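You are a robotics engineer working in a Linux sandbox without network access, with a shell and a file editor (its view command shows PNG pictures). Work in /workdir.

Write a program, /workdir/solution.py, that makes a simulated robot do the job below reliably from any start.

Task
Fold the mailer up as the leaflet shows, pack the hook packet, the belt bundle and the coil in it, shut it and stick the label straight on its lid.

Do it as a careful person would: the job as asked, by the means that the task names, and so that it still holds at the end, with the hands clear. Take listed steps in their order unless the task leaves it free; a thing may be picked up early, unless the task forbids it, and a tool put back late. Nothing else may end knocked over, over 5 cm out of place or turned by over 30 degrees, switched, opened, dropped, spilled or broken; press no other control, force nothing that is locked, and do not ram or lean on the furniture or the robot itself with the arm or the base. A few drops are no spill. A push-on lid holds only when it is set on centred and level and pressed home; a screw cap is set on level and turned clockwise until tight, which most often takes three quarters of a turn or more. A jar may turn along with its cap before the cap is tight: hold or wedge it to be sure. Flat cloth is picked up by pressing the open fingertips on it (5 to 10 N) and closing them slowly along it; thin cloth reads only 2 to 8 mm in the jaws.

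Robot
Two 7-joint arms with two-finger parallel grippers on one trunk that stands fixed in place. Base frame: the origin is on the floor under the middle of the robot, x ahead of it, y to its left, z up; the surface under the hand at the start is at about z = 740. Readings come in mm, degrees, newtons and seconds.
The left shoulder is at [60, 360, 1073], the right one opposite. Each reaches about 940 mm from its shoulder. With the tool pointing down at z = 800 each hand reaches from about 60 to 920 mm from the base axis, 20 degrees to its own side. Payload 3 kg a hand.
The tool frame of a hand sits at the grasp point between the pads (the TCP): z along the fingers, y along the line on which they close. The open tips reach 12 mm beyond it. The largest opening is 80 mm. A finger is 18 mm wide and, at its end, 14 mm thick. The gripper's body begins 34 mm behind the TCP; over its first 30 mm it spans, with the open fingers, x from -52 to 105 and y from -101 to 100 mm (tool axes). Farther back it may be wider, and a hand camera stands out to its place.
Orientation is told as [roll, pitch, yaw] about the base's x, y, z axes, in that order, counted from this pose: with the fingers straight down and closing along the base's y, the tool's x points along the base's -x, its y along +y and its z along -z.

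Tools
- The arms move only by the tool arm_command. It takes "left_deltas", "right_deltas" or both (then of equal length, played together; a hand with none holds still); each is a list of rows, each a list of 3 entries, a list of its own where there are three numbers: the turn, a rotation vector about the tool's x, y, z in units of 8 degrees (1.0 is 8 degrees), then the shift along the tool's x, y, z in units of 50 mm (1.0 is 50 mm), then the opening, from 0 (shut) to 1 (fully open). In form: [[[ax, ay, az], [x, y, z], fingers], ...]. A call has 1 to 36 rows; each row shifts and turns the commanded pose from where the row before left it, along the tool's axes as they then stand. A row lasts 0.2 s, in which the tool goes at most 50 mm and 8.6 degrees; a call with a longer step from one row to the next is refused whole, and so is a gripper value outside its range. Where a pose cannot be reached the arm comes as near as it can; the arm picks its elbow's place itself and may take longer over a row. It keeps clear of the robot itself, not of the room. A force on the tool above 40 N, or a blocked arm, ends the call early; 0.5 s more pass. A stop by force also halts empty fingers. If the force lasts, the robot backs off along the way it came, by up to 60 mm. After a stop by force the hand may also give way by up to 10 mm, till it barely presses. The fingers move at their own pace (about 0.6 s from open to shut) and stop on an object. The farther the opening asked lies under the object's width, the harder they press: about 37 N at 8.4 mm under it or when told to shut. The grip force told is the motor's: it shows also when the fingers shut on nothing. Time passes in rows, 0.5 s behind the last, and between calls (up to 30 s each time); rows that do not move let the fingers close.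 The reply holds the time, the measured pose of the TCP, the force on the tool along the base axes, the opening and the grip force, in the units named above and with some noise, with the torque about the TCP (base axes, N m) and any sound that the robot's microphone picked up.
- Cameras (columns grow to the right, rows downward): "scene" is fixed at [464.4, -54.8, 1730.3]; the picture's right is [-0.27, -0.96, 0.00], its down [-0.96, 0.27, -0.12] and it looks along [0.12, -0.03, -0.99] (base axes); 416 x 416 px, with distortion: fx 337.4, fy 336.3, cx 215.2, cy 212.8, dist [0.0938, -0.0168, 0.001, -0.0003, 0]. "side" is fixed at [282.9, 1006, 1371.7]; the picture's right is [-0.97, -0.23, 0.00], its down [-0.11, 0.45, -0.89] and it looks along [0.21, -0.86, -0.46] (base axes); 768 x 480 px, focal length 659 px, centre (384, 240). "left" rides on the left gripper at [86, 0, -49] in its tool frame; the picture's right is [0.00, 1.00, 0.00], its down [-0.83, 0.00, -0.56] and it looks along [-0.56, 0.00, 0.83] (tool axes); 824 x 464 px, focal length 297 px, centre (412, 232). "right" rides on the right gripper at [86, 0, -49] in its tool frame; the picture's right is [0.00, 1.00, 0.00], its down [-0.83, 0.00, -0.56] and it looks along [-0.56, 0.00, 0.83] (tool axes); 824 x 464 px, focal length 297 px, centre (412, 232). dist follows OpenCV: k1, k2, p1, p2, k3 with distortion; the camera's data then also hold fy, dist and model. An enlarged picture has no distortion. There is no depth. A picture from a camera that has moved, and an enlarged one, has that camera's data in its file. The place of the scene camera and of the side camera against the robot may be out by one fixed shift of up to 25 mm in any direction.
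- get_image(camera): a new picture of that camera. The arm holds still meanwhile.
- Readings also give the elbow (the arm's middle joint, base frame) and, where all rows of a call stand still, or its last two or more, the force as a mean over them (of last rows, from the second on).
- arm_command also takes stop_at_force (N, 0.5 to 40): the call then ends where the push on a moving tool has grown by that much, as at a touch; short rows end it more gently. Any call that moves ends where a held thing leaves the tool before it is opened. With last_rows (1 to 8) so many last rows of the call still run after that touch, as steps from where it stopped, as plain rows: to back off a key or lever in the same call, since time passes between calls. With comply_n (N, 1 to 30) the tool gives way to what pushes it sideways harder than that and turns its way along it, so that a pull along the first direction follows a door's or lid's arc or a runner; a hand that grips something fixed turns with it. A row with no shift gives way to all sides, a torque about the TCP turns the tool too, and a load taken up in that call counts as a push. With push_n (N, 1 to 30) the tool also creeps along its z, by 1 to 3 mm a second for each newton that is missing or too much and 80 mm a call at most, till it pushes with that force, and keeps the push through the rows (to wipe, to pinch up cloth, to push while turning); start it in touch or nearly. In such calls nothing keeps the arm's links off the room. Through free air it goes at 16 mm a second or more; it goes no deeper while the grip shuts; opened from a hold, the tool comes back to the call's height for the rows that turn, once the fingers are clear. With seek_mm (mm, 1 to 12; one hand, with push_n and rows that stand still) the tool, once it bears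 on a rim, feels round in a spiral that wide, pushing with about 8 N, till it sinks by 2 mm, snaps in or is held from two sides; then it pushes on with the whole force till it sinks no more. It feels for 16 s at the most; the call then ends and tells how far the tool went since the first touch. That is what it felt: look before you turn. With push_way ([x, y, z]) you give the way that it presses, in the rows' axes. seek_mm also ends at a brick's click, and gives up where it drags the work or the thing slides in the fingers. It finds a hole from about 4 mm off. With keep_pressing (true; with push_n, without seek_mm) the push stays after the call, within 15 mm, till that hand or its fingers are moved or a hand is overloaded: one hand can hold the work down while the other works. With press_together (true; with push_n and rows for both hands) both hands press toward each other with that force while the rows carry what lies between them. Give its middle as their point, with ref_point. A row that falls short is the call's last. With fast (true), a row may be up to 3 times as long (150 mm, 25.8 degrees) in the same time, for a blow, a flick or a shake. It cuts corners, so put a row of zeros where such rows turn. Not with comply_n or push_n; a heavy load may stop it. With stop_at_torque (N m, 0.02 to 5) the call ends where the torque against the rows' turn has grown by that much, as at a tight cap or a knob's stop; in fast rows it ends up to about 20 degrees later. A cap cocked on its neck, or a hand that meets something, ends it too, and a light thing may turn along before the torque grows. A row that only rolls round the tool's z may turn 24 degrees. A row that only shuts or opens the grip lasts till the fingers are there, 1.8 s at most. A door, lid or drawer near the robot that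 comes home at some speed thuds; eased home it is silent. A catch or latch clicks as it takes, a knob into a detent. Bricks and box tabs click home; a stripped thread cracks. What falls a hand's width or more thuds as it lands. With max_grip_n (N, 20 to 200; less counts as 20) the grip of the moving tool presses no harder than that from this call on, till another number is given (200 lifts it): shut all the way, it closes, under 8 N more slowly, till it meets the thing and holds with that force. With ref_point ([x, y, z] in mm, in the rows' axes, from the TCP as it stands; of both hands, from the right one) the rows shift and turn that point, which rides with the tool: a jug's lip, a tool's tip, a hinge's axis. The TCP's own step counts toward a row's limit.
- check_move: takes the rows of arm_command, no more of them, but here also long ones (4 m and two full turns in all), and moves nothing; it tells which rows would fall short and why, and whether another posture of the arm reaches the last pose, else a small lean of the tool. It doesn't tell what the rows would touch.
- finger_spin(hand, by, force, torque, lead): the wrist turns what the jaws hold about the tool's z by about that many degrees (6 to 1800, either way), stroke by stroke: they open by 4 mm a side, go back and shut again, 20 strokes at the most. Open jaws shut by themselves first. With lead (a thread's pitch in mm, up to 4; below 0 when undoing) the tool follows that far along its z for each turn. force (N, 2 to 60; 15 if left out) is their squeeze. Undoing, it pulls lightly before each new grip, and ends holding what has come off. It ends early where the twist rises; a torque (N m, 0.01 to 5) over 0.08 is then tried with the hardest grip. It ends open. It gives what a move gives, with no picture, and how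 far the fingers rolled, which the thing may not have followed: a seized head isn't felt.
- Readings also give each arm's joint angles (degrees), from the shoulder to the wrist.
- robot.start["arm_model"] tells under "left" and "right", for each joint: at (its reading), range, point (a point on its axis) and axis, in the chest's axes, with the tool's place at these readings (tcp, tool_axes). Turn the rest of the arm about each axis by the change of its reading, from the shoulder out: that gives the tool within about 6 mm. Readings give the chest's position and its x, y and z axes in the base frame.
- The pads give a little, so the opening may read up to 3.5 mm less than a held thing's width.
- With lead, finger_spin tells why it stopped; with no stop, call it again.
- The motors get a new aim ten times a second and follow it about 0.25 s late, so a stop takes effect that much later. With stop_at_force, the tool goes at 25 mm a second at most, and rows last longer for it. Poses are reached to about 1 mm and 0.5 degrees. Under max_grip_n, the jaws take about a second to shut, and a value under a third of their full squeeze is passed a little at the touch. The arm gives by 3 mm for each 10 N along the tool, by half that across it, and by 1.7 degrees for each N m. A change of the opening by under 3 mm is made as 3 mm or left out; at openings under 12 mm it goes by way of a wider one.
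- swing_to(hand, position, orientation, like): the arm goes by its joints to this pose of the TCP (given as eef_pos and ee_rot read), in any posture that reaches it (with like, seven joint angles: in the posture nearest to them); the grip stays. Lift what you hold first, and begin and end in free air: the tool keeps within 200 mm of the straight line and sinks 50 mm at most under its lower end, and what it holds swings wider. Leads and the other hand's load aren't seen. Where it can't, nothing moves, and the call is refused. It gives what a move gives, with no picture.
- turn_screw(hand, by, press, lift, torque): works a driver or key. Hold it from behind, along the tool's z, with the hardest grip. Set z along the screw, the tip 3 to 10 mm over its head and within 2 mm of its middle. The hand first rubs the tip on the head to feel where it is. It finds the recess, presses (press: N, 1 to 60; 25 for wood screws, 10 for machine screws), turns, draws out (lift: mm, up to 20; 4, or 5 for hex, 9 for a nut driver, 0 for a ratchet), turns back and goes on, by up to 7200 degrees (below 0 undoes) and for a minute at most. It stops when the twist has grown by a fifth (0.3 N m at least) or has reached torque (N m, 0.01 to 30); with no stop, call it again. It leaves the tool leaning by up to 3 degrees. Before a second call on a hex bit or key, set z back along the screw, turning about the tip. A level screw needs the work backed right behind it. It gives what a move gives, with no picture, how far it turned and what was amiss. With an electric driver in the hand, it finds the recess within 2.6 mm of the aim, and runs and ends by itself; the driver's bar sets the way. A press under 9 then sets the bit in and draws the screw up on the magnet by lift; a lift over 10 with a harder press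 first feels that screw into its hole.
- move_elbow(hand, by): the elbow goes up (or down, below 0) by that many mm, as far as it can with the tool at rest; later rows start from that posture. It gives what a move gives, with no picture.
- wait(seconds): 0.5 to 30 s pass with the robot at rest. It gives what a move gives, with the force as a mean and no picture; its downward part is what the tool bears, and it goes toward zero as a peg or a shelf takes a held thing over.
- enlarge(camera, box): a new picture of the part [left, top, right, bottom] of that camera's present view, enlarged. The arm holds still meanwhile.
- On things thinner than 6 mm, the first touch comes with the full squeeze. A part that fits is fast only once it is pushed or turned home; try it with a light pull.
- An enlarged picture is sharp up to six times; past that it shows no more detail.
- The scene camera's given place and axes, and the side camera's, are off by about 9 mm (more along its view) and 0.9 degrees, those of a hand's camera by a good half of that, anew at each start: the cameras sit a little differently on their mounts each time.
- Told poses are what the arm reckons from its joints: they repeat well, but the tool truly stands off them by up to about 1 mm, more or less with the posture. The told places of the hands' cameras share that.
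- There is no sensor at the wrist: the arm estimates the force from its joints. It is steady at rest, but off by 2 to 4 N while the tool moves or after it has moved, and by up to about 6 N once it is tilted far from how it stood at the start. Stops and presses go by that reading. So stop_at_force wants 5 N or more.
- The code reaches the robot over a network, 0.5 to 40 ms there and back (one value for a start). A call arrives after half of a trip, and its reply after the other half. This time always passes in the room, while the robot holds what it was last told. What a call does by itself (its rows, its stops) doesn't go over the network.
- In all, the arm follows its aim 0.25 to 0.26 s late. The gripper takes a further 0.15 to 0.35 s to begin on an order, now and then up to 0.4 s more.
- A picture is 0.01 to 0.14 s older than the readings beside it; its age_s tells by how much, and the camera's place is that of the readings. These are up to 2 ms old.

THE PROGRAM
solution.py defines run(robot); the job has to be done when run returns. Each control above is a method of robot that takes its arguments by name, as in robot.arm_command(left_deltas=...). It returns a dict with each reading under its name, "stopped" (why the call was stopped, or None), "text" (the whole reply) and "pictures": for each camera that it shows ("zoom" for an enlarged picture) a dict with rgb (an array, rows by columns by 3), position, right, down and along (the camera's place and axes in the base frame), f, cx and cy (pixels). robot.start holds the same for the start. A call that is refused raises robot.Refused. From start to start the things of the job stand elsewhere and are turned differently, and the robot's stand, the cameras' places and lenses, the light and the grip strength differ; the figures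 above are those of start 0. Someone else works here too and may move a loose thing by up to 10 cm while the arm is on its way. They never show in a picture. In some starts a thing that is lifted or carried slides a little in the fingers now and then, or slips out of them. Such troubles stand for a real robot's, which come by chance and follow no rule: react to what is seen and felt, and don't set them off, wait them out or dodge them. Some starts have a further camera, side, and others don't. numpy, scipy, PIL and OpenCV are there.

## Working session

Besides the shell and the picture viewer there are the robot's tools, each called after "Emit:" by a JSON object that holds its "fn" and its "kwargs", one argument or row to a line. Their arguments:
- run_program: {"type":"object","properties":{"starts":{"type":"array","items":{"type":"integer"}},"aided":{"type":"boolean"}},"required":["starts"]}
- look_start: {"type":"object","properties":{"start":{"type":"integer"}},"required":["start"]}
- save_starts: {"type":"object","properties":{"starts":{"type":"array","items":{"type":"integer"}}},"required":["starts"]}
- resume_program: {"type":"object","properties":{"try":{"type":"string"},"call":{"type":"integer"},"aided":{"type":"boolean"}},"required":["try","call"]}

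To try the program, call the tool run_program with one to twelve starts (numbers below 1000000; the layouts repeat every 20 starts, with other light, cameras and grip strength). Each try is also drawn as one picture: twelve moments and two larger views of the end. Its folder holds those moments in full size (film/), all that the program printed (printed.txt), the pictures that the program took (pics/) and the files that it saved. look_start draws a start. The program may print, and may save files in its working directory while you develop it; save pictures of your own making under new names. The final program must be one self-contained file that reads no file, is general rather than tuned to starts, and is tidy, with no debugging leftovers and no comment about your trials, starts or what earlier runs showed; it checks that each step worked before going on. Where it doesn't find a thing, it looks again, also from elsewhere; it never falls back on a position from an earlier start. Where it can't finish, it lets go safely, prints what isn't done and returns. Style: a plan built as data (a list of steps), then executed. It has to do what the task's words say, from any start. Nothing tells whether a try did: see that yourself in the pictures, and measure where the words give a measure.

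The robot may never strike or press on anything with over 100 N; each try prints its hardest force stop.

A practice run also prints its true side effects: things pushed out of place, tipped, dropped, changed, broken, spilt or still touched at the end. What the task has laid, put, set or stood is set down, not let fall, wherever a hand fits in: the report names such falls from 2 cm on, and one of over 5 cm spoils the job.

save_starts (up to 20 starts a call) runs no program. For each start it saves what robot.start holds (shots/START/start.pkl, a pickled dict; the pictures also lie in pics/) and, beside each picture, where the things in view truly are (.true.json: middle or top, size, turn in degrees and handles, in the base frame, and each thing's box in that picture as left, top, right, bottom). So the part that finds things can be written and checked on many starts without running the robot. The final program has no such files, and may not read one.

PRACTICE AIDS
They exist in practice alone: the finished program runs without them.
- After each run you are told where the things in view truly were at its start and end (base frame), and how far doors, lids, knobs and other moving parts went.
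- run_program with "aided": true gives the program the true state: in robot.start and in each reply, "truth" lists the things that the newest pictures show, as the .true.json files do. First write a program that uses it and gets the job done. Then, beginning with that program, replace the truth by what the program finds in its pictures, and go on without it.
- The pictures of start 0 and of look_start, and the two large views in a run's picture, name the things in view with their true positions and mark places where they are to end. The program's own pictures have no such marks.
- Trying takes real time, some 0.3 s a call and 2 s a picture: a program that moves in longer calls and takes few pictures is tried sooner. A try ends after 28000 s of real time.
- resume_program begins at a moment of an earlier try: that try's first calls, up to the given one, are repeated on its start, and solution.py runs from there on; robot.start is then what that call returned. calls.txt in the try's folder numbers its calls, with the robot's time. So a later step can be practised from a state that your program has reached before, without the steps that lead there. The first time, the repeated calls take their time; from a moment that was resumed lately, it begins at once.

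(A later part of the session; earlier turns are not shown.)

```bash
cd /workdir; cat src/e_steps.py
```

```text
# ---------------------------------------------------------------- front and back walls

FRONT_PINCH = Pinch("front", (40, -103), 90, 0)
WING_PINCH = Pinch(("wing", LEFT), (-129, 188), -25, -115)
FLAP_PINCH = Pinch("flap", (52, 270), -90, 0)
FRONT_HOLDS = {side: Pinch("front", (70 * side, -102), 90 + 15 * side, 90 - 75 * side) for side in HANDS}


def closing(start, end=0):
    """Openings for shutting the hand in steps, so that one finger can be kept in place meanwhile."""
    return [*np.arange(start - 10, end + 15, -10.0), end]


def lift_front(job):
    """Gets the flat front wall into the right hand.

    A finger reaches down past the overhanging edge and lifts it while the left hand backs the blank's far end;
    the hand then leans until the edge rests on that finger, and shuts."""
    arms, frame, place = job.arms, job.mailer.frame, job.flat_place

    def stop(frame, slack, z, rows=1):
        return frame.way((-106 - max(slack, 0), 222 + slack, z), tool(-90, 12, -90), 0, at=(9, 0, TIP), rows=rows)

    def lip(frame, slack, z, lean, depth, gap=OPEN, rows=1):
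        spot = (FRONT_PINCH.spot[0], -122 - slack, z)
        return finger_way(frame, NEAR, spot, tool(0, lean, -90), gap, depth, rows)

    arms.travel({LEFT: [stop(frame, 8, z) for z in (130, 6)], RIGHT: [lip(frame, 6, z, 10, 6) for z in (130, 12)]})
    arms.work({RIGHT: [lip(frame, 5, 0, 10, 6), lip(frame, 0, 0, 10, 6)]})
    for low in (0.6, 0.0, -0.6):
        arms.work({LEFT: [stop(frame, 6, low, 5), stop(frame, 0, low, 4), stop(frame, -7.5, low, 10), Way()]})
        if (arms.give(LEFT) - arms.give(RIGHT)) @ frame.axes[:, 1] > 2.8:
            break
    arms.work({RIGHT: [lip(frame, -1, 50, 20, 6, rows=7)]})
    job.mailer.frame = place
    arms.work({LEFT: [stop(place, -7.5, low, 14)], RIGHT: [lip(place, -1, 50, 48, 6)]})
    arms.work({RIGHT: [lip(place, -1, 50, 48, 20, rows=6)]})
    arms.work({RIGHT: [lip(place, -1, 58, 48, 20, gap, 3) for gap in closing(OPEN)] + [Way(rows=4)]})
    arms.travel({LEFT: [stop(place, 15, 5), stop(place, 15, 150), place.way((-260, 120, 220), tool(-130))]})
    arms.check_grip(RIGHT)


def fold_front(job):
    """Folds the front wall well over, so that it springs back to nearly upright."""
    arms, place = job.arms, job.flat_place
    if job.mailer.angle("front") > 28:
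        arms.take(RIGHT, FRONT_PINCH.way(job.mailer.frame, {"front": max(job.mailer.angle("front"), 48)}, 58))
    elif at_edge(job):
        lift_front(job)
    else:
        return slide_blank(job)
    job.mailer.frame = place
    job.expect({"front": 77})
    arms.work({RIGHT: [FRONT_PINCH.way(place, {"front": angle}, rows=3) for angle in (60, 75, 90, 105, 118, 128)]})
    arms.wait(9)
    arms.work({RIGHT: [FRONT_PINCH.way(place, {"front": angle}, rows=2) for angle in (110, 95, 80)]})
    arms.leave(RIGHT, 40)


def wing_way(frame, back, lid, wing=0, gap=0, rows=3):
    return WING_PINCH.way(frame, {"back": back, "lid": lid, ("wing", LEFT): wing}, gap, rows)


def presser(frame, z, rows=1):
    """The open right hand on the flat right side of the blank."""
    return frame.way((215, 0, z), tool(0), 66, rows=rows)


def lift_wing(job):
    """The right hand tilts the blank by its front wall, so that the left hand can take the flat lid by a wing."""
    arms, frame, front = job.arms, job.flat_place, {"front": job.mailer.angle("front")}
    arms.take(RIGHT, FRONT_PINCH.way(job.mailer.frame, front, 50))
    job.mailer.frame = frame
    rolled, pitched = frame.turned(about_y(12), (175, 0, 0)), frame.turned(about_x(18), (0, -54, 0))
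    arms.work({RIGHT: [FRONT_PINCH.way(frame, front), FRONT_PINCH.way(rolled, front, rows=6)]})
    arms.take(LEFT, wing_way(rolled.moved(0, 0, -8), 0, 0, 20, OPEN, 1))
    arms.work({LEFT: [wing_way(pitched, 0, 0, 25, rows=8)], RIGHT: [FRONT_PINCH.way(pitched, front)]})
    arms.leave(RIGHT, 40, 60)
    arms.travel({RIGHT: [presser(frame, 110), presser(frame, 50)]})
    arms.work({LEFT: [wing_way(frame.moved(0, 4, 0), 30, 0, 25, rows=8)], RIGHT: [presser(frame, 6)]})


def fold_back(job):
    """Swings the lid over by its wing until the back wall takes a set, and bends the lid back meanwhile."""
    arms, start = job.arms, job.mailer.angle("back")
    if start < 30:
        lift_wing(job)
    else:
        arms.travel({RIGHT: [presser(job.mailer.frame, z) for z in (150, 10)]})
    frame = job.mailer.frame
    arms.work({RIGHT: [presser(frame, -3, 7)]})
    arms.bear_down(RIGHT, 10.5)
    if start >= 30:
        arms.take(LEFT, WING_PINCH.way(frame, job.mailer.folds, 70))
    job.expect({"back": 86, "lid": -28, ("back ear", LEFT): -20, ("back ear", RIGHT): -20})
    inward = 1.0
    for stroke in ([(45, 0, 12), (60, -3), (75, -3), (90, -12)], [(110, -30)], [(122, -42)], [(131, -51)],
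                   [(139, -58)], [(146, -60)], [(152, -62)], [(157, -64)], [(162, -66)]):
        ways = [wing_way(frame.moved(0, *(-inward * ray(folds[0]))), *folds) for folds in stroke if folds[0] > start]
        arms.work({LEFT: ways or [Way()]})
        back = stroke[-1][0]
        strain = (arms.give(LEFT) @ frame.axes)[1:] @ ray(back) - 1
        if back <= 90:
            inward -= strain
        elif back < 140:
            frame = frame.moved(0, np.clip(strain / ray(back)[0], -6, 6), 0)
        elif arms.read(LEFT, "contact_force")[2] > 20:
            arms.wait(3)
            if arms.read(LEFT, "contact_force")[2] > 25:
                break
    arms.wait(10)
    arms.work({LEFT: [wing_way(frame, *folds) for folds in ((140, -56), (120, -42), (100, -32), (88, -26))]})
    arms.leave(LEFT, 30, 60)
    arms.travel({RIGHT: [presser(frame, 140)]})


# ---------------------------------------------------------------- ears and side walls

EAR_IN = 58.0        # an ear that is folded in farther than this no longer shows against the bench


def hold_front(job, side):
    """Pinches the front wall upright, brings it to the work place and presses it down; gives the hand's pose."""
    arms, hold, upright = job.arms, FRONT_HOLDS[side], {"front": 90}
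    leaning_out = 55 * ray(job.mailer.angle("front"))[0]
    arms.take(side, hold.way(job.mailer.frame.moved(0, -leaning_out, 0), upright, 50))
    arms.work({side: [hold.way(job.place, upright, rows=4)]})
    job.mailer.frame = job.place
    job.doubts.update(dict.fromkeys(["lid"] if job.locked else ["front", "back", "lid"], 6.0))
    return arms.bear_down(side)


def hook(frame, side, u, v, z, gap=70, rows=1):
    """The hand reaching in from one side, leaning far out; its far finger is at v."""
    return finger_way(frame, FAR, (side * u, v, z), tool(90 + 90 * side, 50, 90 - 90 * side), gap, rows=rows)


def nudge_back(job, side):
    """Draws a back wall that leans outward upright again by the lid's wing."""
    arms, frame = job.arms, job.place
    if job.mailer.angle("back") < 89:
        behind = panel_point("lid", (0, 170, 0), job.mailer.folds)[1] + 30
        above = hook(frame, side, 200, 20, 170)
        arms.travel({side: [above, hook(frame, side, 200, behind, 110), hook(frame, side, 139, behind, 103)]})
        arms.work({side: [hook(frame, side, 139, 90, 103, rows=3), hook(frame, side, 139, 59, 103, rows=4)]})
        arms.travel({side: [hook(frame, side, 139, 110, 103, rows=8), hook(frame, side, 200, 110, 120), above]})
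        job.expect({"back": 86}, 6.0)


def hook_back_ear(job, side):
    """Brings a back ear out from under the lid's wing."""
    arms, frame = job.arms, job.place
    arms.travel({side: [hook(frame, side, u, 98, z) for u, z in ((200, 110), (185, 40), (133, 20))]})
    arms.work({side: [hook(frame, side, u, v, 20, gap, 3) for u, v, gap in ((133, 56, 70), (127, 38, 50), (116, 24, 30))]
               + [Way(rows=5)]})
    arms.travel({side: [hook(frame, side, *place, 30) for place in ((135, 45, 20), (185, 45, 60), (200, 30, 120))]})


def push_ear(job, side, end, wall):
    """Sweeps an ear far over with the shut fingers, so that it springs back to square."""
    arms, frame = job.arms, job.place
    ear = ("back ear" if end == FAR else "front ear", side)

    def way(angle, out=0, up=0, rows=1):
        lean = np.interp(angle, [-25, 0, 45, 110], [38, 33, 20, 5]) if end == FAR else 0
        height = np.interp(angle, [30, 110], [40, 35]) if end == FAR else 36
        radius = np.interp(angle, [0, 60, 90, 120], [37, 33, 35, 31])
        axes = about_y(side * np.interp(angle, [60, 120], [0, 4])) @ tool(-90, lean, -90)
        touch = panel_point(ear, (side * (100 + radius), end * (54 + height), -CARD / 2),
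                            {"front": wall, "back": wall, ear: angle})
        corner = (end * np.interp(angle, [75, 105], [9, -9]), -side * np.sign(axes[0, 1]) * 14, TIP)
        return frame.way(touch + [side * out, 0, up], axes, 0, at=corner, rows=rows)

    first, last = (15, 154) if end == FAR else (-16, 158)
    job.expect({ear: 90})
    arms.travel({side: [way(first, 30, 70), way(first, 25)]})
    arms.work({side: [way(angle, rows=2) for angle in (first, 30, 60, 80, 100, 120, 140, last)]})
    arms.wait(6)
    arms.travel({side: [way(130), way(105), way(105, 45), way(105, 70, 80)]})


def fold_ears(job, side):
    hold_front(job, -side)
    if job.mailer.angle(("back ear", side)) < 30:
        hook_back_ear(job, side)
    job.arms.travel({side: [job.place.way((side * 190, -40, 130), tool(-90), 0)]})
    for end, ear, wall in ((NEAR, "front ear", 90), (FAR, "back ear", 83)):
        if job.mailer.angle((ear, side)) < EAR_IN:
            push_ear(job, side, end, wall)
    job.arms.leave(-side)


def leading(frame, side, u, z, lean=0, gap=70, rows=3):
    """The hand across a side of the mailer; the place is that of the outer corner of its inner finger."""
    axes = about_y(side * lean) @ tool(-90)
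    return frame.way((side * u, -3, z), axes, gap, at=(0, -side * np.sign(axes[0, 1]) * (gap / 2 + 14), TIP), rows=rows)


def roll_side(job, side, held):
    """The holding hand tilts the mailer; one finger goes under the flat side, lifts it and pushes it over the ears."""
    arms, frame = job.arms, job.place
    arms.travel({side: [leading(frame, side, 270, 130, 20, rows=1)]})
    arms.work({-side: [frame.carrying(held, frame.turned(about_y(-12 * side), (-155 * side, 0, 0)), 10)]})
    arms.travel({side: [leading(frame, side, 262, 60, 20, rows=1)]})
    arms.work({side: [leading(frame, side, 231, 60, 20)]})
    arms.work({side: [leading(frame, side, 211, 63, 20)], -side: [replace(held, rows=10)]})
    arms.bear_down(-side)
    arms.work({side: [leading(frame, side, *place) for place in (
        (188, 88, 18), (158, 106, 13), (125, 116, 8), (98, 118, 4), (72, 110), (54, 90), (48, 70), (48, 55))]})


def gather_side(job, side):
    """For a side that has sprung open: one finger pushes its outer wall upright, the other tips its inner wall in."""
    def way(u, z, lean, gap, rows=3):
        axes = about_y(side * lean) @ tool(-90)
        return job.place.way((side * u, -3, z), axes, gap, at=(0, side * np.sign(axes[0, 1]) * gap / 2, TIP), rows=rows)

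    job.arms.travel({side: [way(200, 120, 50, 70, 1), way(170, 38, 50, 70, 1)]})
    job.arms.work({side: [way(*place) for place in (
        (150, 38, 50, 70), (128, 46, 50, 70), (107, 52, 50, 70), (107, 52, 25, 62), (109, 50, 0, 55))]})


def lock_side(job, side):
    """Squeezes a rolled side until its tabs stand over their slots, then presses it down with the palm; did they click?"""
    arms, wanted = job.arms, job.arms.clicks + 2

    def astride(z, gap, rows=4):
        return {side: [job.place.way((side * 99.7, -3, z), tool(-90), gap, rows=rows), Way()]}

    for z in (32, 34, 31, 34, 31, 34, 31):
        arms.work(astride(z, 7), (JOLT, SNAP))
        if arms.width(side) < 11.5:
            break
    for z in (25, 21, 18.5, 16, 13.5, 11):
        clicked = arms.clicks >= wanted
        if arms.send(astride(z, 7), (SNAP,)) or clicked or arms.read(side, "contact_force")[2] > 29:
            break
    arms.send({side: [Way(gap=20, rows=4)]})
    arms.work(astride(32, 24))
    return arms.clicks >= wanted


def fold_side(job, side):
    """Rolls a side over the ears and locks it."""
    arms, frame = job.arms, job.place
    held = hold_front(job, -side)
    job.locked.discard(side)
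    if not job.locked:
        nudge_back(job, side)
    walls = [(panel, side) for panel in ("outer", "top", "inner")]
    flat = job.mailer.angle(walls[0]) < 25
    job.expect(dict(zip(walls, (52, 38, 64))), 25.0)
    if flat:
        roll_side(job, side, held)
    else:
        gather_side(job, side)
    arms.work({side: [leading(frame, side, u, z, gap=gap, rows=5)
                      for u, z, gap in ((48, 42, 55), (56, 33, 42), (70, 29, 24))]})
    arms.work({-side: [replace(held, rows=3)]})
    if lock_side(job, side) or lock_side(job, side):
        job.locked.add(side)
        job.settle(["front", "back", ("front ear", side), ("back ear", side), *walls])
        job.expect({walls[0]: 90}, 20.0)
    arms.travel({side: [frame.way((side * 99.7, -3, z), tool(-90), OPEN, rows=4) for z in (40, 130)]})
    arms.leave(-side)


# ---------------------------------------------------------------- the lid

def hold_side(job):
    """The left hand takes the left wall, squares the mailer at the work place and presses it down."""
    def way(frame, gap, rows=1):
        return frame.way((-99.7, -27, 54), tool(-90, 32, -90), gap, rows=rows)

    job.arms.take(LEFT, way(job.mailer.frame, 40))
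    job.arms.work({LEFT: [way(job.place, 0, 2)]})
    job.mailer.frame = job.place
    job.doubts["lid"] = 10.0
    job.arms.bear_down(LEFT, 6.5)


def fold_wing(job, side):
    """Pushes a wing forward from behind, then squeezes it against the lid so that it springs back to square."""
    arms, job.spot = job.arms, choose_lid_spot(job)
    if side == LEFT:
        hold_front(job, RIGHT)
    else:
        hold_side(job)
    lid = Mailer(job.place, {"back": 90, "lid": min(job.mailer.angle("lid"), -22)}).slab("lid")

    def way(u, ahead, gap, slant=70, v=184, rows=4):
        """The leading finger's outer face stands `ahead` of the lid; the fingers slant inward from along the lid."""
        axes = edgewise(-90 - side * slant, -90 + side * (90 - slant))
        return lid.way((side * u, v, CARD / 2 + ahead - 14 - gap / 2), axes, gap, rows=rows)

    above = job.place.way((side * 190, 60, 250), tool(90 - 90 * side), 0)
    job.expect({("wing", side): 93, "lid": -16})
    arms.travel({side: [above, way(155, -22, 0, 30, 250, 1), way(140, -22, 0, 35, rows=1)]})
    arms.work({side: [way(*place) for place in ((138, 20, 0, 35), (128, 48, 0, 40), (110, 60, 0, 50), (100, 58, 50, 60),
                                                (80, 54, 46), (66, 50, 40), (62, 34, 17))]})
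    arms.wait(6)
    arms.work({side: [way(62, 55, 50)]})
    arms.travel({side: [way(105, 70, 70, 60, rows=1), way(135, 70, 70, 35, 240, 1), replace(above, gap=70)]})
    arms.leave(-side)


def fold_flap(job):
    arms, frame = job.arms, job.place

    def way(lid, flap, gap=0, rows=3):
        return FLAP_PINCH.way(frame, {"back": 90, "lid": lid, "flap": flap}, gap, rows)

    hold_side(job)
    arms.travel({RIGHT: [frame.way((120, 100, 290), tool(0), 70)]})
    arms.take(RIGHT, FLAP_PINCH.way(frame, job.mailer.folds, 70))
    job.expect({"flap": 43, "lid": -15})
    arms.work({RIGHT: [way(-42, 35), way(-45, 70), way(-45, 100)]})
    arms.wait(3)
    arms.work({RIGHT: [way(-38, 58)]})
    arms.leave(RIGHT, 30, 50)
    arms.leave(LEFT)


def heel(frame, lid, gap, lean, rows=3):
    """The right hand's far finger on the outside of the lid."""
    spot = panel_point("lid", (52, 193, -CARD / 2), {"back": 90, "lid": lid})
    return finger_way(frame, FAR, spot, tool(0, lean, -90), gap, rows=rows)


def fork(frame, lid, flap, gap, off=0, rows=3):
    """The right hand astride the fold between lid and flap, its near finger on the flap."""
    spot = panel_point("flap", (52, 263, -CARD / 2 - off), {"back": 90, "lid": lid, "flap": flap})
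    return finger_way(frame, NEAR, spot, tool(0, max(lid, 0) - 31, -90), gap, rows=rows)


def catch_flap(job):
    """Bends the flap down with one finger until the other can close in behind the lid; gives the lid's angle."""
    arms, way = job.arms, partial(fork, job.place)
    lid, flap = job.mailer.angle("lid"), job.mailer.angle("flap")
    if lid > 42:
        raise Failed("the lid rests too low for its flap to clear the front wall")
    ahead = min(lid + 20, max(lid, 6))
    caught = np.clip(ahead, 0, 14)
    hold_side(job)
    job.expect({"flap": 70}, 15.0)
    arms.travel({RIGHT: [job.place.way((52, 100, 285), tool(0, -15, -90), 55), way(lid, flap, 55, 30, 1)]})
    arms.work({RIGHT: [way(*place, rows=4) for place in (
        (lid, flap, 55, 6), (ahead, flap + 15, 55), ((ahead + caught) / 2, 97, 55), (caught, 112, 55),
        (caught, 122, 55), (caught, 122, 38), (caught, 128, 33))]})
    if norm(arms.give(RIGHT)) > 5.5:
        raise Failed("the flap has jammed between the fingers")
    arms.leave(LEFT, 40, 60)
    return caught


def tuck_flap(job):
    """Leads the flap in behind the front wall, then rolls the hand over onto the lid and lets the flap go."""
    arms, frame = job.arms, job.place
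    caught = catch_flap(job)
    arms.travel({LEFT: [frame.way((-260, -100, 220), tool(-110))]})
    arms.visit({LEFT: lookout(frame, (0, -70, 60), 180, 45, 400)})
    job.expect({"lid": 40}, 25.0)
    arms.work({RIGHT: [fork(frame, lid, 128, 33) for lid in (caught + 10, 32, 42, 49, 54, 59, 63)]})
    arms.work({RIGHT: [heel(frame, *place) for place in (
        (64, 33, 26), (65, 38, 19), (66, 45, 12), (68, 55, 6), (70, 66, 2), (72, 78, 0))]})
    tucked = Mailer(frame, {**job.mailer.folds, "lid": 71, "flap": 102})
    if job.eyes.mailer([job.eyes.view(LEFT)], tucked, {"flap": 15.0})[0].angle("flap") < 86:
        raise Failed("the flap has come down outside the front wall")


def shut_lid(job):
    """Presses the lid home once its flap is in."""
    arms, frame = job.arms, job.mailer.frame
    if job.mailer.angle("lid") < 62:
        tuck_flap(job)
        frame = job.place
    else:
        arms.travel({RIGHT: [heel(frame, 69, 78, 0).back(70), heel(frame, 69, 78, 0)]})
    job.expect({"lid": 90}, 30.0)
    job.expect({"flap": 90}, 15.0)
    arms.work({RIGHT: [heel(frame, lid, 78, 0) for lid in (78, 86, 92, 95)]})
    arms.wait(10)
    arms.travel({RIGHT: [Way(arms.aim[RIGHT][0] + 90 * UP)]})


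# ---------------------------------------------------------------- the label

LABEL_PLACE = (20.0, 1.5, BOX_HEIGHT)   # right of the middle of the lid, as on the leaflet
BEND = -15.0         # counted from the label's middle: the line about which its free end bends up
BELOW = 12.0         # the fingertips pinch the free end this far from that line


def label_way(frame, roll, finger, v, z, lean, gap, up=0.0, rows=3):
    """The right hand on the label's middle line, rolled about the line on which its fingers close."""
    way = finger_way(frame, finger, (0, v, z), tool(0, lean, -90), gap, up, rows)
    return replace(way, axes=way.axes @ about_y(roll))


def find_label(job):
    """The label's frame as seen from close by; if it is not where it was, it is sought from farther off."""
    def seen_from(way):
        return job.eyes.label(job.views({RIGHT: way}), job.edge)

    for _ in range(3):
        before, seen = job.label, seen_from(lookout(job.label, (0, 0, 0), 0, 30, 200))
        if seen and norm(seen.origin - before.origin) < 25:
            return seen
        around = level(*before.origin[:2], 0, LABEL_HEIGHT)
        for camera in (-90, 180, -10):
            seen = seen or seen_from(lookout(around, (0, 0, 0), camera, 20, 340))
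        if not seen:
            break
        job.label = seen
    raise Failed("there is no label on the feeder")


def peel_label(job):
    """Bends the label's free end up with one finger, pinches it and peels it off; gives the hand's roll."""
    arms, eyes, label, lean = job.arms, job.eyes, find_label(job), 28
    pinch = (BEND, 0) + (BELOW + TIP) * ray(90 + lean)
    ready = pinch + 8 * ray(180 + lean)
    short = np.clip(job.label_slid - 13, 0, 7)   # keeps the finger off the feeder if less of the label stands out
    roll = min((0, 15, 25, 35, 45), key=lambda roll: cramp(RIGHT, label_way(label, roll, NEAR, -58, 30, lean, 46, TIP)))

    def way(v, z, gap=46, rows=3):
        return label_way(label, roll, NEAR, v, z, lean, gap, TIP, rows)

    arms.work({RIGHT: [way(-45, 60, rows=1), way(-58, 30, rows=1), Way(rows=2)]})
    arms.work({RIGHT: [way(v - short, z) for v, z in ((-58, 12), (-58, -7), (-44, -7), (-44, 0), (-42.5, 8), (-40, 15))]
                      + [way(-36, 19.5), way(*ready)]})
    arms.work({RIGHT: [way(*ready, gap) for gap in (38, 31, 24, 16)] + [Way(rows=2)]})
    arms.work({RIGHT: [Way(gap=gap, rows=2) for gap in (8, 0)] + [Way(rows=4)]})
    arms.work({RIGHT: [way(-14, 43, 0, 4), way(2, 68, 0, 4), way(30, 120, 0, 6)]})
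    left_behind = eyes.label([eyes.view(RIGHT)], job.edge)
    if left_behind and norm(left_behind.origin - label.origin) < 45:
        job.label_slid += label.local(left_behind.origin)[1]
        raise Failed("the label is still on the feeder")
    return roll


def hanging(lid, roll, tilt, lean, above=0, gap=0, rows=3):
    """The hand that holds the label at a tilt, with its far end over the place where it belongs."""
    v, z = (45, above) + (44.5 - BEND) * ray(180 - tilt)
    return label_way(lid, roll, NEAR, v, z, lean, gap, -BELOW, rows)


def lay_label(job, lid, roll):
    """Sets the label's far end on the lid, swings it down, and holds it there to free the glued finger."""
    arms, way = job.arms, partial(hanging, lid, roll)

    def holding(z, gap, rows):
        return label_way(lid, roll, FAR, BEND + 25, z, -6, gap, rows=rows)

    arms.work({RIGHT: [way(51, 45, 8), Way(rows=2)] + [way(*tilts) for tilts in (
        (51, 45), (40, 45), (30, 42), (20, 30), (10, 12), (2, 0), (-4, -6))] + [Way(rows=3)]})
    lower = arms.bear_down(RIGHT, 3.5).point[2] - way(-4, -6).point[2]
    arms.send({RIGHT: [way(-4, -6, lower, gap, 2) for gap in (0, 8, 16, 24)] + [Way(rows=2)]})
    arms.work({RIGHT: [holding(-4, 24, 6)]})
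    arms.work({RIGHT: [holding(-4, gap, 2) for gap in range(28, 68, 4)]})
    arms.travel({RIGHT: [holding(45, 64, 1)]})


def dab_label(job, lid):
    """Presses the label on from end to end."""
    for v in np.linspace(37, -37, 6):
        above, down = (lid.way((0, v, z), tool(-90), 20, rows=rows) for z, rows in ((7, 2), (-6, 6)))
        job.arms.work({RIGHT: [above, down, above]})
    job.arms.travel({RIGHT: [lid.way((0, 0, 100), tool(-90), OPEN)]})


def stick_label(job):
    arms, frame = job.arms, job.mailer.frame
    job.settle(["lid", "flap"])
    arms.visit({LEFT: lookout(frame, (0, 0, 45), 180, 58, 560)})
    roll = peel_label(job)
    arms.travel({RIGHT: [label_way(frame.moved(240, 0, 0), roll, NEAR, 50, 200, 0, 0)]})
    lid = job.hover(RIGHT, lambda frame: hanging(frame.moved(*LABEL_PLACE), roll, 51, 45, 40, rows=1)).moved(*LABEL_PLACE)
    lay_label(job, lid, roll)
    dab_label(job, lid)


def look_at_label(job):
    job.look()
    lid = job.mailer.frame.moved(*LABEL_PLACE)
    found = job.eyes.label_on(job.views({RIGHT: lookout(lid, (0, 0, 0), 0, 15, 240)}), lid)
    job.labelled = found is not None and abs(found[2]) < 5
```

```bash
cd /workdir; cat src/b_model.py | sed -n 1,200p | grep -n -A14 -E "class Item|ITEMS|^WING|^LID" | head -80; grep -n -A32 "def contents" src/c_vision.py; cat dev/harness.py | head -120
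```

```text
138:class Item:
139-    """A thing to pack: its colour as shares of red, green and blue, its size, and its place across the mailer."""
140-    name: str
141-    colour: tuple
142-    length: float
143-    width: float
144-    place: float
145-
146-    @property
147-    def round(self):
148-        return self.length == self.width
149-
150-    @property
151-    def grip(self):
152-        """The height of the fingertips over the item's foot."""
--
162:ITEMS = [Item("belt bundle", (0.19, 0.50, 0.31), 54.0, 54.0, 46.5),
163-         Item("coil", (0.59, 0.30, 0.11), 52.0, 52.0, -46.5),
164-         Item("hook packet", (0.18, 0.31, 0.51), 70.0, 40.0, 0.0)]
165-CARD_COLOUR = (0.41, 0.333, 0.257)
166-BLANK = Body([outline for *_, outline in PANELS.values()], CARD, 6.0, dark_edges=True)
167-LABEL = Body([rectangle(30, 45)], 0.0, 3.0)
168-LABEL_HEIGHT = 75.0  # of the label on its feeder
169-FEEDER = np.array(both_halves([(30, -45), (60, -21), (60, 97)]), float)   # with the label, in the label's frame
280:    def contents(self, view, box):
281-        """The items of which a fair part shows on the floor of the box, each with the frame under its middle."""
282-        floor, found = (abs(box.local(np.insert(GRID, 2, BENCH, axis=-1))[..., :2]) < (97, 54)).all(axis=-1), {}
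283-        for item in ITEMS:
284-            colour = floor & (view.from_above(view.shows_item(item), BENCH + CARD + ITEM_HEIGHT) > 0.5)
285-            blob = max(blobs(colour), key=cv2.contourArea, default=None)
286-            if blob is not None and cv2.contourArea(cv2.convexHull(blob)) * CELL ** 2 > 0.35 * item.length * item.width:
287-                found[item] = level(*GRID[0, 0] + CELL * np.flip(cv2.minAreaRect(blob)[0]), box.yaw + 90)
288-        return found
289-
290-    def label(self, views, front):
291-        """The frame of the label on its feeder, the second axis pointing away from its free end."""
292-        light = merged([view.from_above(view.level, BENCH + LABEL_HEIGHT) for view in views])
293-        in_reach = (GRID[..., 0] > front) & (norm(GRID - SHOULDERS[RIGHT][:2]) < 790)
294-        evidence = np.where(in_reach, np.clip((light - 0.6) / 0.25, -1, 1), 0).astype(np.float32)
295-        parts = [([rectangle(30, 45)], 1), ([rectangle(52, 11) + np.array([0, 59])], -1),
296-                 *[([rectangle(10, 25) + np.array([side * 43, 13])], -1) for side in HANDS]]
297-        *start, agreement = best_match(evidence, parts, range(-180, 180, 6))
298-        values, share = fit_edges(views, [view.level - 0.3 for view in views], LABEL,
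299-                                  lambda trial: [level(*trial, LABEL_HEIGHT)], start, [8, 8, 6], (10, 6, 4, 2.5))
300-        return level(*values, LABEL_HEIGHT) if agreement > 0.4 and share > 0.45 else None
301-
302-    def label_on(self, views, lid):
303-        """The label's u, v and turn against a frame on the lid; None if it is not there."""
304-        def place(values):
305-            return [Frame(lid.point((*values[:2], 0)), lid.axes @ about_z(values[2]))]
306-
307-        values, share = fit_edges(views, [1 - view.tint(CARD_COLOUR) for view in views], LABEL, place,
308-                                  np.zeros(3), [8, 8, 6], (12, 8, 4, 2.5))
309-        return values if share > 0.5 else None
310-
311-    def bare(self, views):
312-        """The map of where nothing lies on the bench."""


# ================================================================ dev harness
import pickle, os, sys, time, inspect, traceback
NAMES={'front':'mailer front wall','back':'mailer back wall','lid':'mailer lid','flap':'mailer tuck flap'}
for _s,_n in HANDS.items():
    for _k,_v in (('wing','lid wing'),('front ear','front ear'),('back ear','back ear'),('outer','outer wall'),('top','wall top'),('inner','inner wall')): NAMES[_k,_s]='mailer %s %s'%(_n,_v)
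def short(k): return k[:2] if isinstance(k,str) else 'LR'[k[1]>0]+''.join(w[0] for w in k[0].split())
LOG=None
def log(*a): print(*a,file=LOG,flush=True)
def tfolds(R,age=1e9): return {k:R.truth[n]['now'] for k,n in NAMES.items() if n in R.truth and R.last['time']-R.truth[n]['at']<=age}
def ftext(f): return ' '.join('%s=%.0f'%(short(k),v) for k,v in f.items() if abs(v)>1.5)
def where():
    fs=[f for f in inspect.stack(0)[2:] if f.function not in('call','play','visit','swing','send','work','travel','note','picture','view','run','carry_out','<listcomp>','<dictcomp>','keep','_run_code','_run_module_code','run_path','<module>','_run_module_as_main','dev_run','<lambda>')]
    return '/'.join('%s:%d'%(f.function,f.lineno) if i==0 else f.function for i,f in enumerate(fs[:2]))
class Rec:
    def __init__(self,robot,first=0):
        self.r=robot; self.start=robot.start; self.Refused=robot.Refused; self.n=first; self.tag='start'; self.truth={}; self.last=dict(robot.start); self.keep(robot.start); self.job=None; self.FAKE=hasattr(robot,'FAKE') and robot.FAKE is True
    def keep(self,reply):
        self.last.update(reply)
        for t in reply.get('truth') or []: self.truth[t['name']]=dict(t,at=self.last['time'])
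    def __getattr__(self,name):
        f=getattr(self.r,name)
        def call(**k):
            self.n+=1; reply=f(**k); self.keep(reply); w=where()
            if self.FAKE: self.r.mark(w,self.tag); return reply
            if name not in('get_image','enlarge','check_move'):
                pickle.dump(dict(n=self.n,name=name,where=w,args=k,reply={k_:v for k_,v in reply.items() if k_ not in('pictures','truth')},aim=dict(self.job.arms.aim),truth={t['name']:t for t in reply.get('truth') or []}),open('moves.pkl','ab'))
            if name in('get_image','enlarge'):
                os.makedirs('v',exist_ok=True); j=self.job
                pickle.dump(dict(pic=list(reply['pictures'].values())[0],camera=k['camera'],tag=self.tag,where=w,truth=dict(self.truth),last={k:v for k,v in self.last.items() if k not in('pictures','arm_model','truth')},
                    state=None if j is None else dict(mount=j.eyes.mount,cast=j.eyes.cast,doubts=dict(j.doubts),folds=j.mailer and dict(j.mailer.folds),frame=j.mailer and [*j.mailer.frame.origin,j.mailer.frame.yaw])),open('v/%04d.pkl'%self.n,'wb'))
            elif name!='check_move':
                o='%3d %5.1f %s'%(self.n,self.last['time'],w)
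                for s,h in HANDS.items():
                    if h+'_deltas' in k or k.get('hand')==h or abs(np.array(reply[h+'_contact_force'])).max()>6:
                        o+=' %s%s w%.1f'%('LR'[s>0],str(np.round(reply[h+'_contact_force']).astype(int).tolist()).replace(' ',''),reply[h+'_width'])
                        if self.job and name=="arm_command" and (mm:=norm(np.array(reply[h+"_eef_pos"])-self.job.arms.aim[s][0]))>1.8: o+=" m%.0f"%mm
                        q=reply[h+'_joint angles']
                        if abs(q[2])>45 or abs(q[4])>70 or q[5]<12: o+=' J%s'%str(np.round(q).astype(int).tolist()).replace(' ','')
                m=self.truth.get('mailer')
                if m and m['at']==self.last['time']: o+=' >%d,%d,%d y%.0f t%d'%(*m['centre'],m['yaw'],m['tilt'])
                ch={k_:v for k_,v in tfolds(self,0).items() if abs(v-self.seen.get(k_,0))>1.9}; self.seen.update(ch)
                log(o,' '.join('%s=%.0f'%(short(k_),v) for k_,v in ch.items()),*[l[:150] for l in reply['text'].split('\n') if not l.startswith(('left_','right_','left j','right j','chest','time','stops'))])
            return reply
        return call
    seen={}
def joints(a): log('   J',[a.read(s,'joint angles').round().astype(int).tolist() for s in HANDS])
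def dev_run(robot,first=0,last=99,state=None,truth_folds=True,truth_pose=False,after=None):
    global LOG
    LOG=open('log.txt','w'); t0=time.time(); saved=state and pickle.load(open('/workdir/runs/'+state,'rb'))
    R=Rec(robot,saved['n'] if saved else 0); job=R.job=Job(R)
    if saved:
        thaw=lambda v: Frame(v[1],v[2]) if isinstance(v,tuple) and v[:1]==('F',) else v
        for k,v in saved['job'].items(): setattr(job,k,thaw(v))
        job.mailer=Mailer(thaw(saved['frame']),saved['folds']); job.items={i:thaw(saved['items'][i.name]) for i in ITEMS}; job.packed={i for i in ITEMS if i.name in saved['packed']}
        job.eyes.mount,job.eyes.cast=saved['eyes'][:2]; R.truth={**saved['truth'],**R.truth}; first=saved['next']
    find=Job.find_mailer
    def find_mailer(job,views):
        guess=dict(job.mailer.folds); doubts=dict(job.doubts); t=time.time()
        fit=job.eyes.mailer
        shares=[]
        def spy(*a,**k): r=fit(*a,**k); shares.append(round(float(r[1]),2)); return r
        job.eyes.mailer=spy; ok=find(job,views); del job.eyes.mailer
        m=R.truth.get('mailer'); F=job.mailer.frame; tf=tfolds(R)
        log('LOOK',ok,shares,'%.1fs'%(time.time()-t),'at',np.round([*F.origin[:2],F.yaw],1).tolist(),*(['off',np.round([*(F.origin[:2]-m['centre'][:2]),wrap(F.yaw-m['yaw'])],1).tolist(),'tilt',m['tilt'],'|',' '.join('%s %.0f/%s'%(short(k),job.mailer.angle(k),'%.0f'%tf[k] if k in tf and R.truth[NAMES[k]]['at']>R.last['time']-6 else '?') for k in doubts),'| true',ftext(tf)] if m else [ftext(job.mailer.folds)]))
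        joints(job.arms)
        if m and truth_folds:
            job.mailer.folds={**job.mailer.folds,**tfolds(R,6)}; job.doubts={}
            if truth_pose or not ok or norm(F.origin[:2]-m['centre'][:2])>5: job.mailer.frame=level(*m['centre'][:2],m['yaw']); log('  pose from truth')
            return True
        return ok
    if R.FAKE: robot.patch(globals(),job)
    else: Job.find_mailer=find_mailer
    em=Eyes.mailer
    def mailer_(e,views,guess,doubts,*a):
        r=em(e,views,guess,doubts,*a)
        if list(doubts)==['flap'] and len(views)==1: log('FLAPCHECK %.0f share %.2f'%(r[0].angle('flap'),r[1]))
        return r
    if not R.FAKE: Eyes.mailer=mailer_
    lo=Eyes.label_on
    def label_on(*a): r=lo(*a); log('LABEL_ON',r); return r
    if not R.FAKE: Eyes.label_on=label_on
    import builtins
    globals()['print']=lambda *a,**k: builtins.print(*a,**k) if 'file' in k else (builtins.print(*a,**k),log('!!',*a))
    try:
        for index,step in enumerate(PLAN):
            if not first<=index<=last: continue
            R.tag=step.name; log('== %d %s'%(index,step.name)); carry_out(job,step)
            if index==0:
                log('edge',job.edge,'back',job.back,'spot',job.spot,'mount',{s:np.round(m,1).tolist() for s,m in job.eyes.mount.items()})
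                for n,F in [(i.name,f) for i,f in job.items.items()]+[('label',job.label)]:
                    if n in R.truth: log('  ',n,np.round([*(F.origin[:2]-R.truth[n]['centre'][:2]),wrap(F.yaw-R.truth[n]['yaw'],180)],1).tolist())
            for i in ITEMS+[None]:
                n=i.name if i else 'label'
                if n in R.truth and (step.name.startswith(('pack the '+n,'move the')) and i or 'label' in step.name and not i): log('  ',n,R.truth[n]['centre'],R.truth[n]['yaw'],R.truth[n]['tilt'],'believed',(job.items[i].origin.round() if i else ''))
            freeze=lambda v: ('F',v.origin,v.axes) if isinstance(v,Frame) else v
            pickle.dump(dict(n=R.n,next=index+1,job={k:freeze(v) for k,v in vars(job).items() if k not in('arms','eyes','mailer','items','packed')},frame=freeze(job.mailer.frame),folds=job.mailer.folds,items={i.name:freeze(f) for i,f in job.items.items()},packed=[i.name for i in job.packed],eyes=(job.eyes.mount,job.eyes.cast),truth=R.truth),open('s%d.pkl'%index,'wb'))
            log('-- saved s%d at call %d, real %.0f s'%(index,R.n,time.time()-t0))
        if after: after(job,R)
        print('ok to step',min(last,len(PLAN)-1))
    except (Failed,robot.Refused) as f:
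        print('GAVE UP at',R.tag,':',f); job.let_go()
    except Exception:
        log(traceback.format_exc()); raise
```

```bash
cd /workdir; dev/L 086_start67 2 70 170 | sed -E 's/J\[[^]]*\] ?//g' | grep -v "^   J"; sed -n 150,162p src/b_model.py
```

```text
== 2 slide the blank to the bench's edge
 28  94.6  L[0,0,-2] w80.0 >653,-45,741 y113 t0 
 29  97.0  R[-1,1,0] w80.0 >653,-45,741 y113 t0 
 30 102.5 slide_blank:1062 L[1,-1,0] w0.0 R[-3,1,3] w0.0 >653,-45,741 y113 t0 
 33 105.6 slide_blank:1066 L[0,1,0] w0.0 R[0,1,3] w0.0 >653,-45,741 y113 t0 
 34 109.3 slide_blank:1070 L[0,1,0] w0.0 R[0,1,0] w0.0 >557,15,742 y113 t0 
 35 111.1 slide_blank:1072 L[1,1,-2] w0.0 R[0,0,1] w0.0 >557,15,742 y113 t0 
 36 113.6 views:896/look L[0,0,0] w80.0 R[-1,1,0] w80.0 >557,15,742 y113 t0 
LOOK True [0.9] 0.7s at [556.7, 16.5, 113.2] off [-0.3, 1.5, 0.2] tilt 0 |  | true 
 39 116.5  L[0,-1,0] w80.0 >557,15,742 y113 t0 
 40 119.0  R[-1,1,2] w80.0 >557,15,742 y113 t0 
 41 124.5 slide_blank:1062 L[-2,1,0] w0.0 R[-2,1,0] w0.0 >557,15,742 y113 t0 
 44 127.6 slide_blank:1066 L[0,2,-1] w0.0 R[-2,1,2] w0.0 >557,15,742 y113 t0 
 45 135.4 slide_blank:1070 L[0,2,4] w0.0 m2 R[0,-1,3] w0.0 m2 >532,63,742 y169 t0 
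 46 136.8 slide_blank:1070 L[-2,3,5] w0.0 m2 R[-2,-2,1] w0.0 m2 >528,65,742 y173 t0 
 47 138.5 slide_blank:1072 L[0,-1,-1] w0.0 m2 R[-1,2,-1] w0.0 m2 >527,65,742 y173 t0 
 48 139.5 slide_blank:1072 L[0,-1,-1] w0.0 m2 R[-1,2,-1] w0.0 m2 >527,65,742 y173 t0 
 49 140.4 slide_blank:1072 L[0,0,0] w0.0 R[-2,2,0] w0.0 >527,65,742 y173 t0 
 50 144.2 views:896/look L[-1,0,-1] w80.0 R[0,1,3] w80.0 >527,65,742 y173 t0 
LOOK True [0.85] 0.8s at [527.9, 66.8, 173.2] off [0.9, 1.8, 0.2] tilt 0 |  | true 
 53 147.5  L[-1,0,-1] w80.0 >527,65,742 y173 t0 
 54 148.6  R[1,0,2] w80.0 >527,65,742 y173 t0 
 55 155.2 slide_blank:1062 L[1,0,-1] w0.0 R[-2,1,3] w0.0 >527,65,742 y173 t0 
 58 158.2 slide_blank:1066 L[0,-1,0] w0.0 R[2,0,3] w0.0 >527,65,742 y173 t0 
 59 160.9 slide_blank:1070 L[1,0,1] w0.0 R[-1,-1,1] w0.0 >522,67,742 y-178 t0 
 60 162.7 slide_blank:1072 L[0,2,-1] w0.0 R[-1,1,2] w0.0 >522,67,742 y-178 t0 
 61 166.5 views:896/look L[-1,-3,-2] w80.0 R[1,0,2] w80.0 >522,67,742 y-178 t0 
LOOK True [0.9] 0.9s at [521.1, 68.5, -178.1] off [-0.9, 1.5, -0.1] tilt 0 |  | true 
 64 168.4  L[-2,-2,-2] w80.0 >522,67,742 y-178 t0 
 65 169.2  R[-1,1,2] w80.0 >522,67,742 y-178 t0 
 66 175.1 slide_blank:1062 L[-1,0,0] w0.0 R[0,0,5] w0.0 >522,67,742 y-178 t0 
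 69 178.1 slide_blank:1066 L[0,0,-1] w0.0 R[-1,1,2] w0.0 >522,67,742 y-178 t0 
 70 185.9 slide_blank:1070 L[0,2,0] w0.0 R[-3,-1,0] w0.0 >485,44,742 y-113 t0 
 71 189.7 slide_blank:1070 L[-1,0,0] w0.0 R[-1,0,2] w0.0 m2 >481,1,742 y-89 t0 
 72 191.4 slide_blank:1072 L[0,-1,0] w0.0 R[-1,1,0] w0.0 m2 >481,1,742 y-89 t0 
 73 192.4 slide_blank:1072 R[-1,0,0] w0.0 m2 >481,1,742 y-89 t0 
 74 193.3 slide_blank:1072 R[1,1,1] w0.0 >481,1,742 y-89 t0 
 75 195.7 views:896/look L[-1,-1,0] w80.0 R[-1,1,0] w79.7 >481,1,742 y-89 t0 
LOOK True [0.89] 0.7s at [481.4, 1.9, -89.3] off [0.4, 0.9, -0.3] tilt 0 |  | true 
== 3 fold the front wall up
 78 198.7  L[-1,-1,-1] w80.0 >481,1,742 y-89 t0 
 79 200.9  R[0,0,3] w79.7 >481,1,742 y-89 t0 
 80 205.5 lift_front:1222/fold_front L[-1,1,0] w0.0 R[-1,2,2] w79.7 >481,1,742 y-89 t0 
 81 206.7 lift_front:1223/fold_front R[-2,1,1] w79.7 >482,1,742 y-89 t0 
 82 211.2 lift_front:1225/fold_front L[-1,0,1] w0.0 >482,0,742 y-89 t0 
 83 215.8 lift_front:1225/fold_front L[3,0,3] w0.0 >481,0,742 y-89 t0 
 84 220.3 lift_front:1225/fold_front L[3,1,2] w0.0 m2 >482,-1,742 y-89 t0 
 85 222.3 lift_front:1228/fold_front R[0,0,-1] w79.7 >481,-3,742 y-89 t0 
 86 225.7 lift_front:1230/fold_front L[0,2,4] w0.0 R[0,2,-2] w79.7 >483,-5,742 y-89 t0 
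 87 227.4 lift_front:1231/fold_front R[-2,-1,2] w79.7 >483,-5,742 y-89 t0 
 88 233.0 lift_front:1232/fold_front R[2,1,-2] w0.0 >483,-5,742 y-89 t0 
 89 236.7 lift_front:1233/fold_front L[1,0,0] w0.0 >484,-4,742 y-89 t0 
!! Trouble at 'fold the front wall up': there is no card in the fingers
 90 238.4 let_go:947 R[-1,0,-3] w30.1 >484,-4,742 y-89 t0 
 91 242.8 let_go:949 R[-1,0,-1] w30.1 >484,-4,742 y-89 t0 
 92 244.3 views:896/look L[1,0,0] w80.0 m63 R[0,-1,2] w80.0 m164 >484,-4,742 y-89 t0  right hand : row 4 (row 4: joint 1, 7 at its end; sho
 93 245.7 views:896/look L[-1,1,0] w80.0 >484,-4,742 y-89 t0 
 94 250.0 views:896/look R[1,1,-1] w80.0 >484,-4,742 y-89 t0 
LOOK True [0.84] 1.1s at [484.1, -3.0, -89.0] off [0.1, 1.0, -0.0] tilt 0 |  | true 
 97 252.1  L[-1,0,0] w80.0 >484,-4,742 y-89 t0 
 98 252.8  R[1,1,-1] w80.0 >484,-4,742 y-89 t0 
 99 256.8 slide_blank:1062/fold_front L[0,0,0] w0.0 R[-1,1,1] w0.0 >484,-4,742 y-89 t0 
102 260.1 slide_blank:1066/fold_front L[2,0,0] w0.0 R[-3,-1,3] w0.0 >484,-4,742 y-89 t0 
103 262.0 slide_blank:1070/fold_front L[1,0,-1] w0.0 R[1,0,2] w0.0 >481,-1,742 y-89 t0 
104 263.8 slide_blank:1072/fold_front L[0,-1,-1] w0.0 R[1,1,0] w0.0 >481,-1,742 y-89 t0 
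    @property
    def grip(self):
        """The height of the fingertips over the item's foot."""
        return 4.0 if self.round else 7.0

    @property
    def body(self):
        outline = circle(self.width / 2) if self.round else rectangle(self.length / 2, self.width / 2)
        return Body([outline], ITEM_HEIGHT, 3.0)


ITEM_HEIGHT = 16.0
ITEMS = [Item("belt bundle", (0.19, 0.50, 0.31), 54.0, 54.0, 46.5),
```

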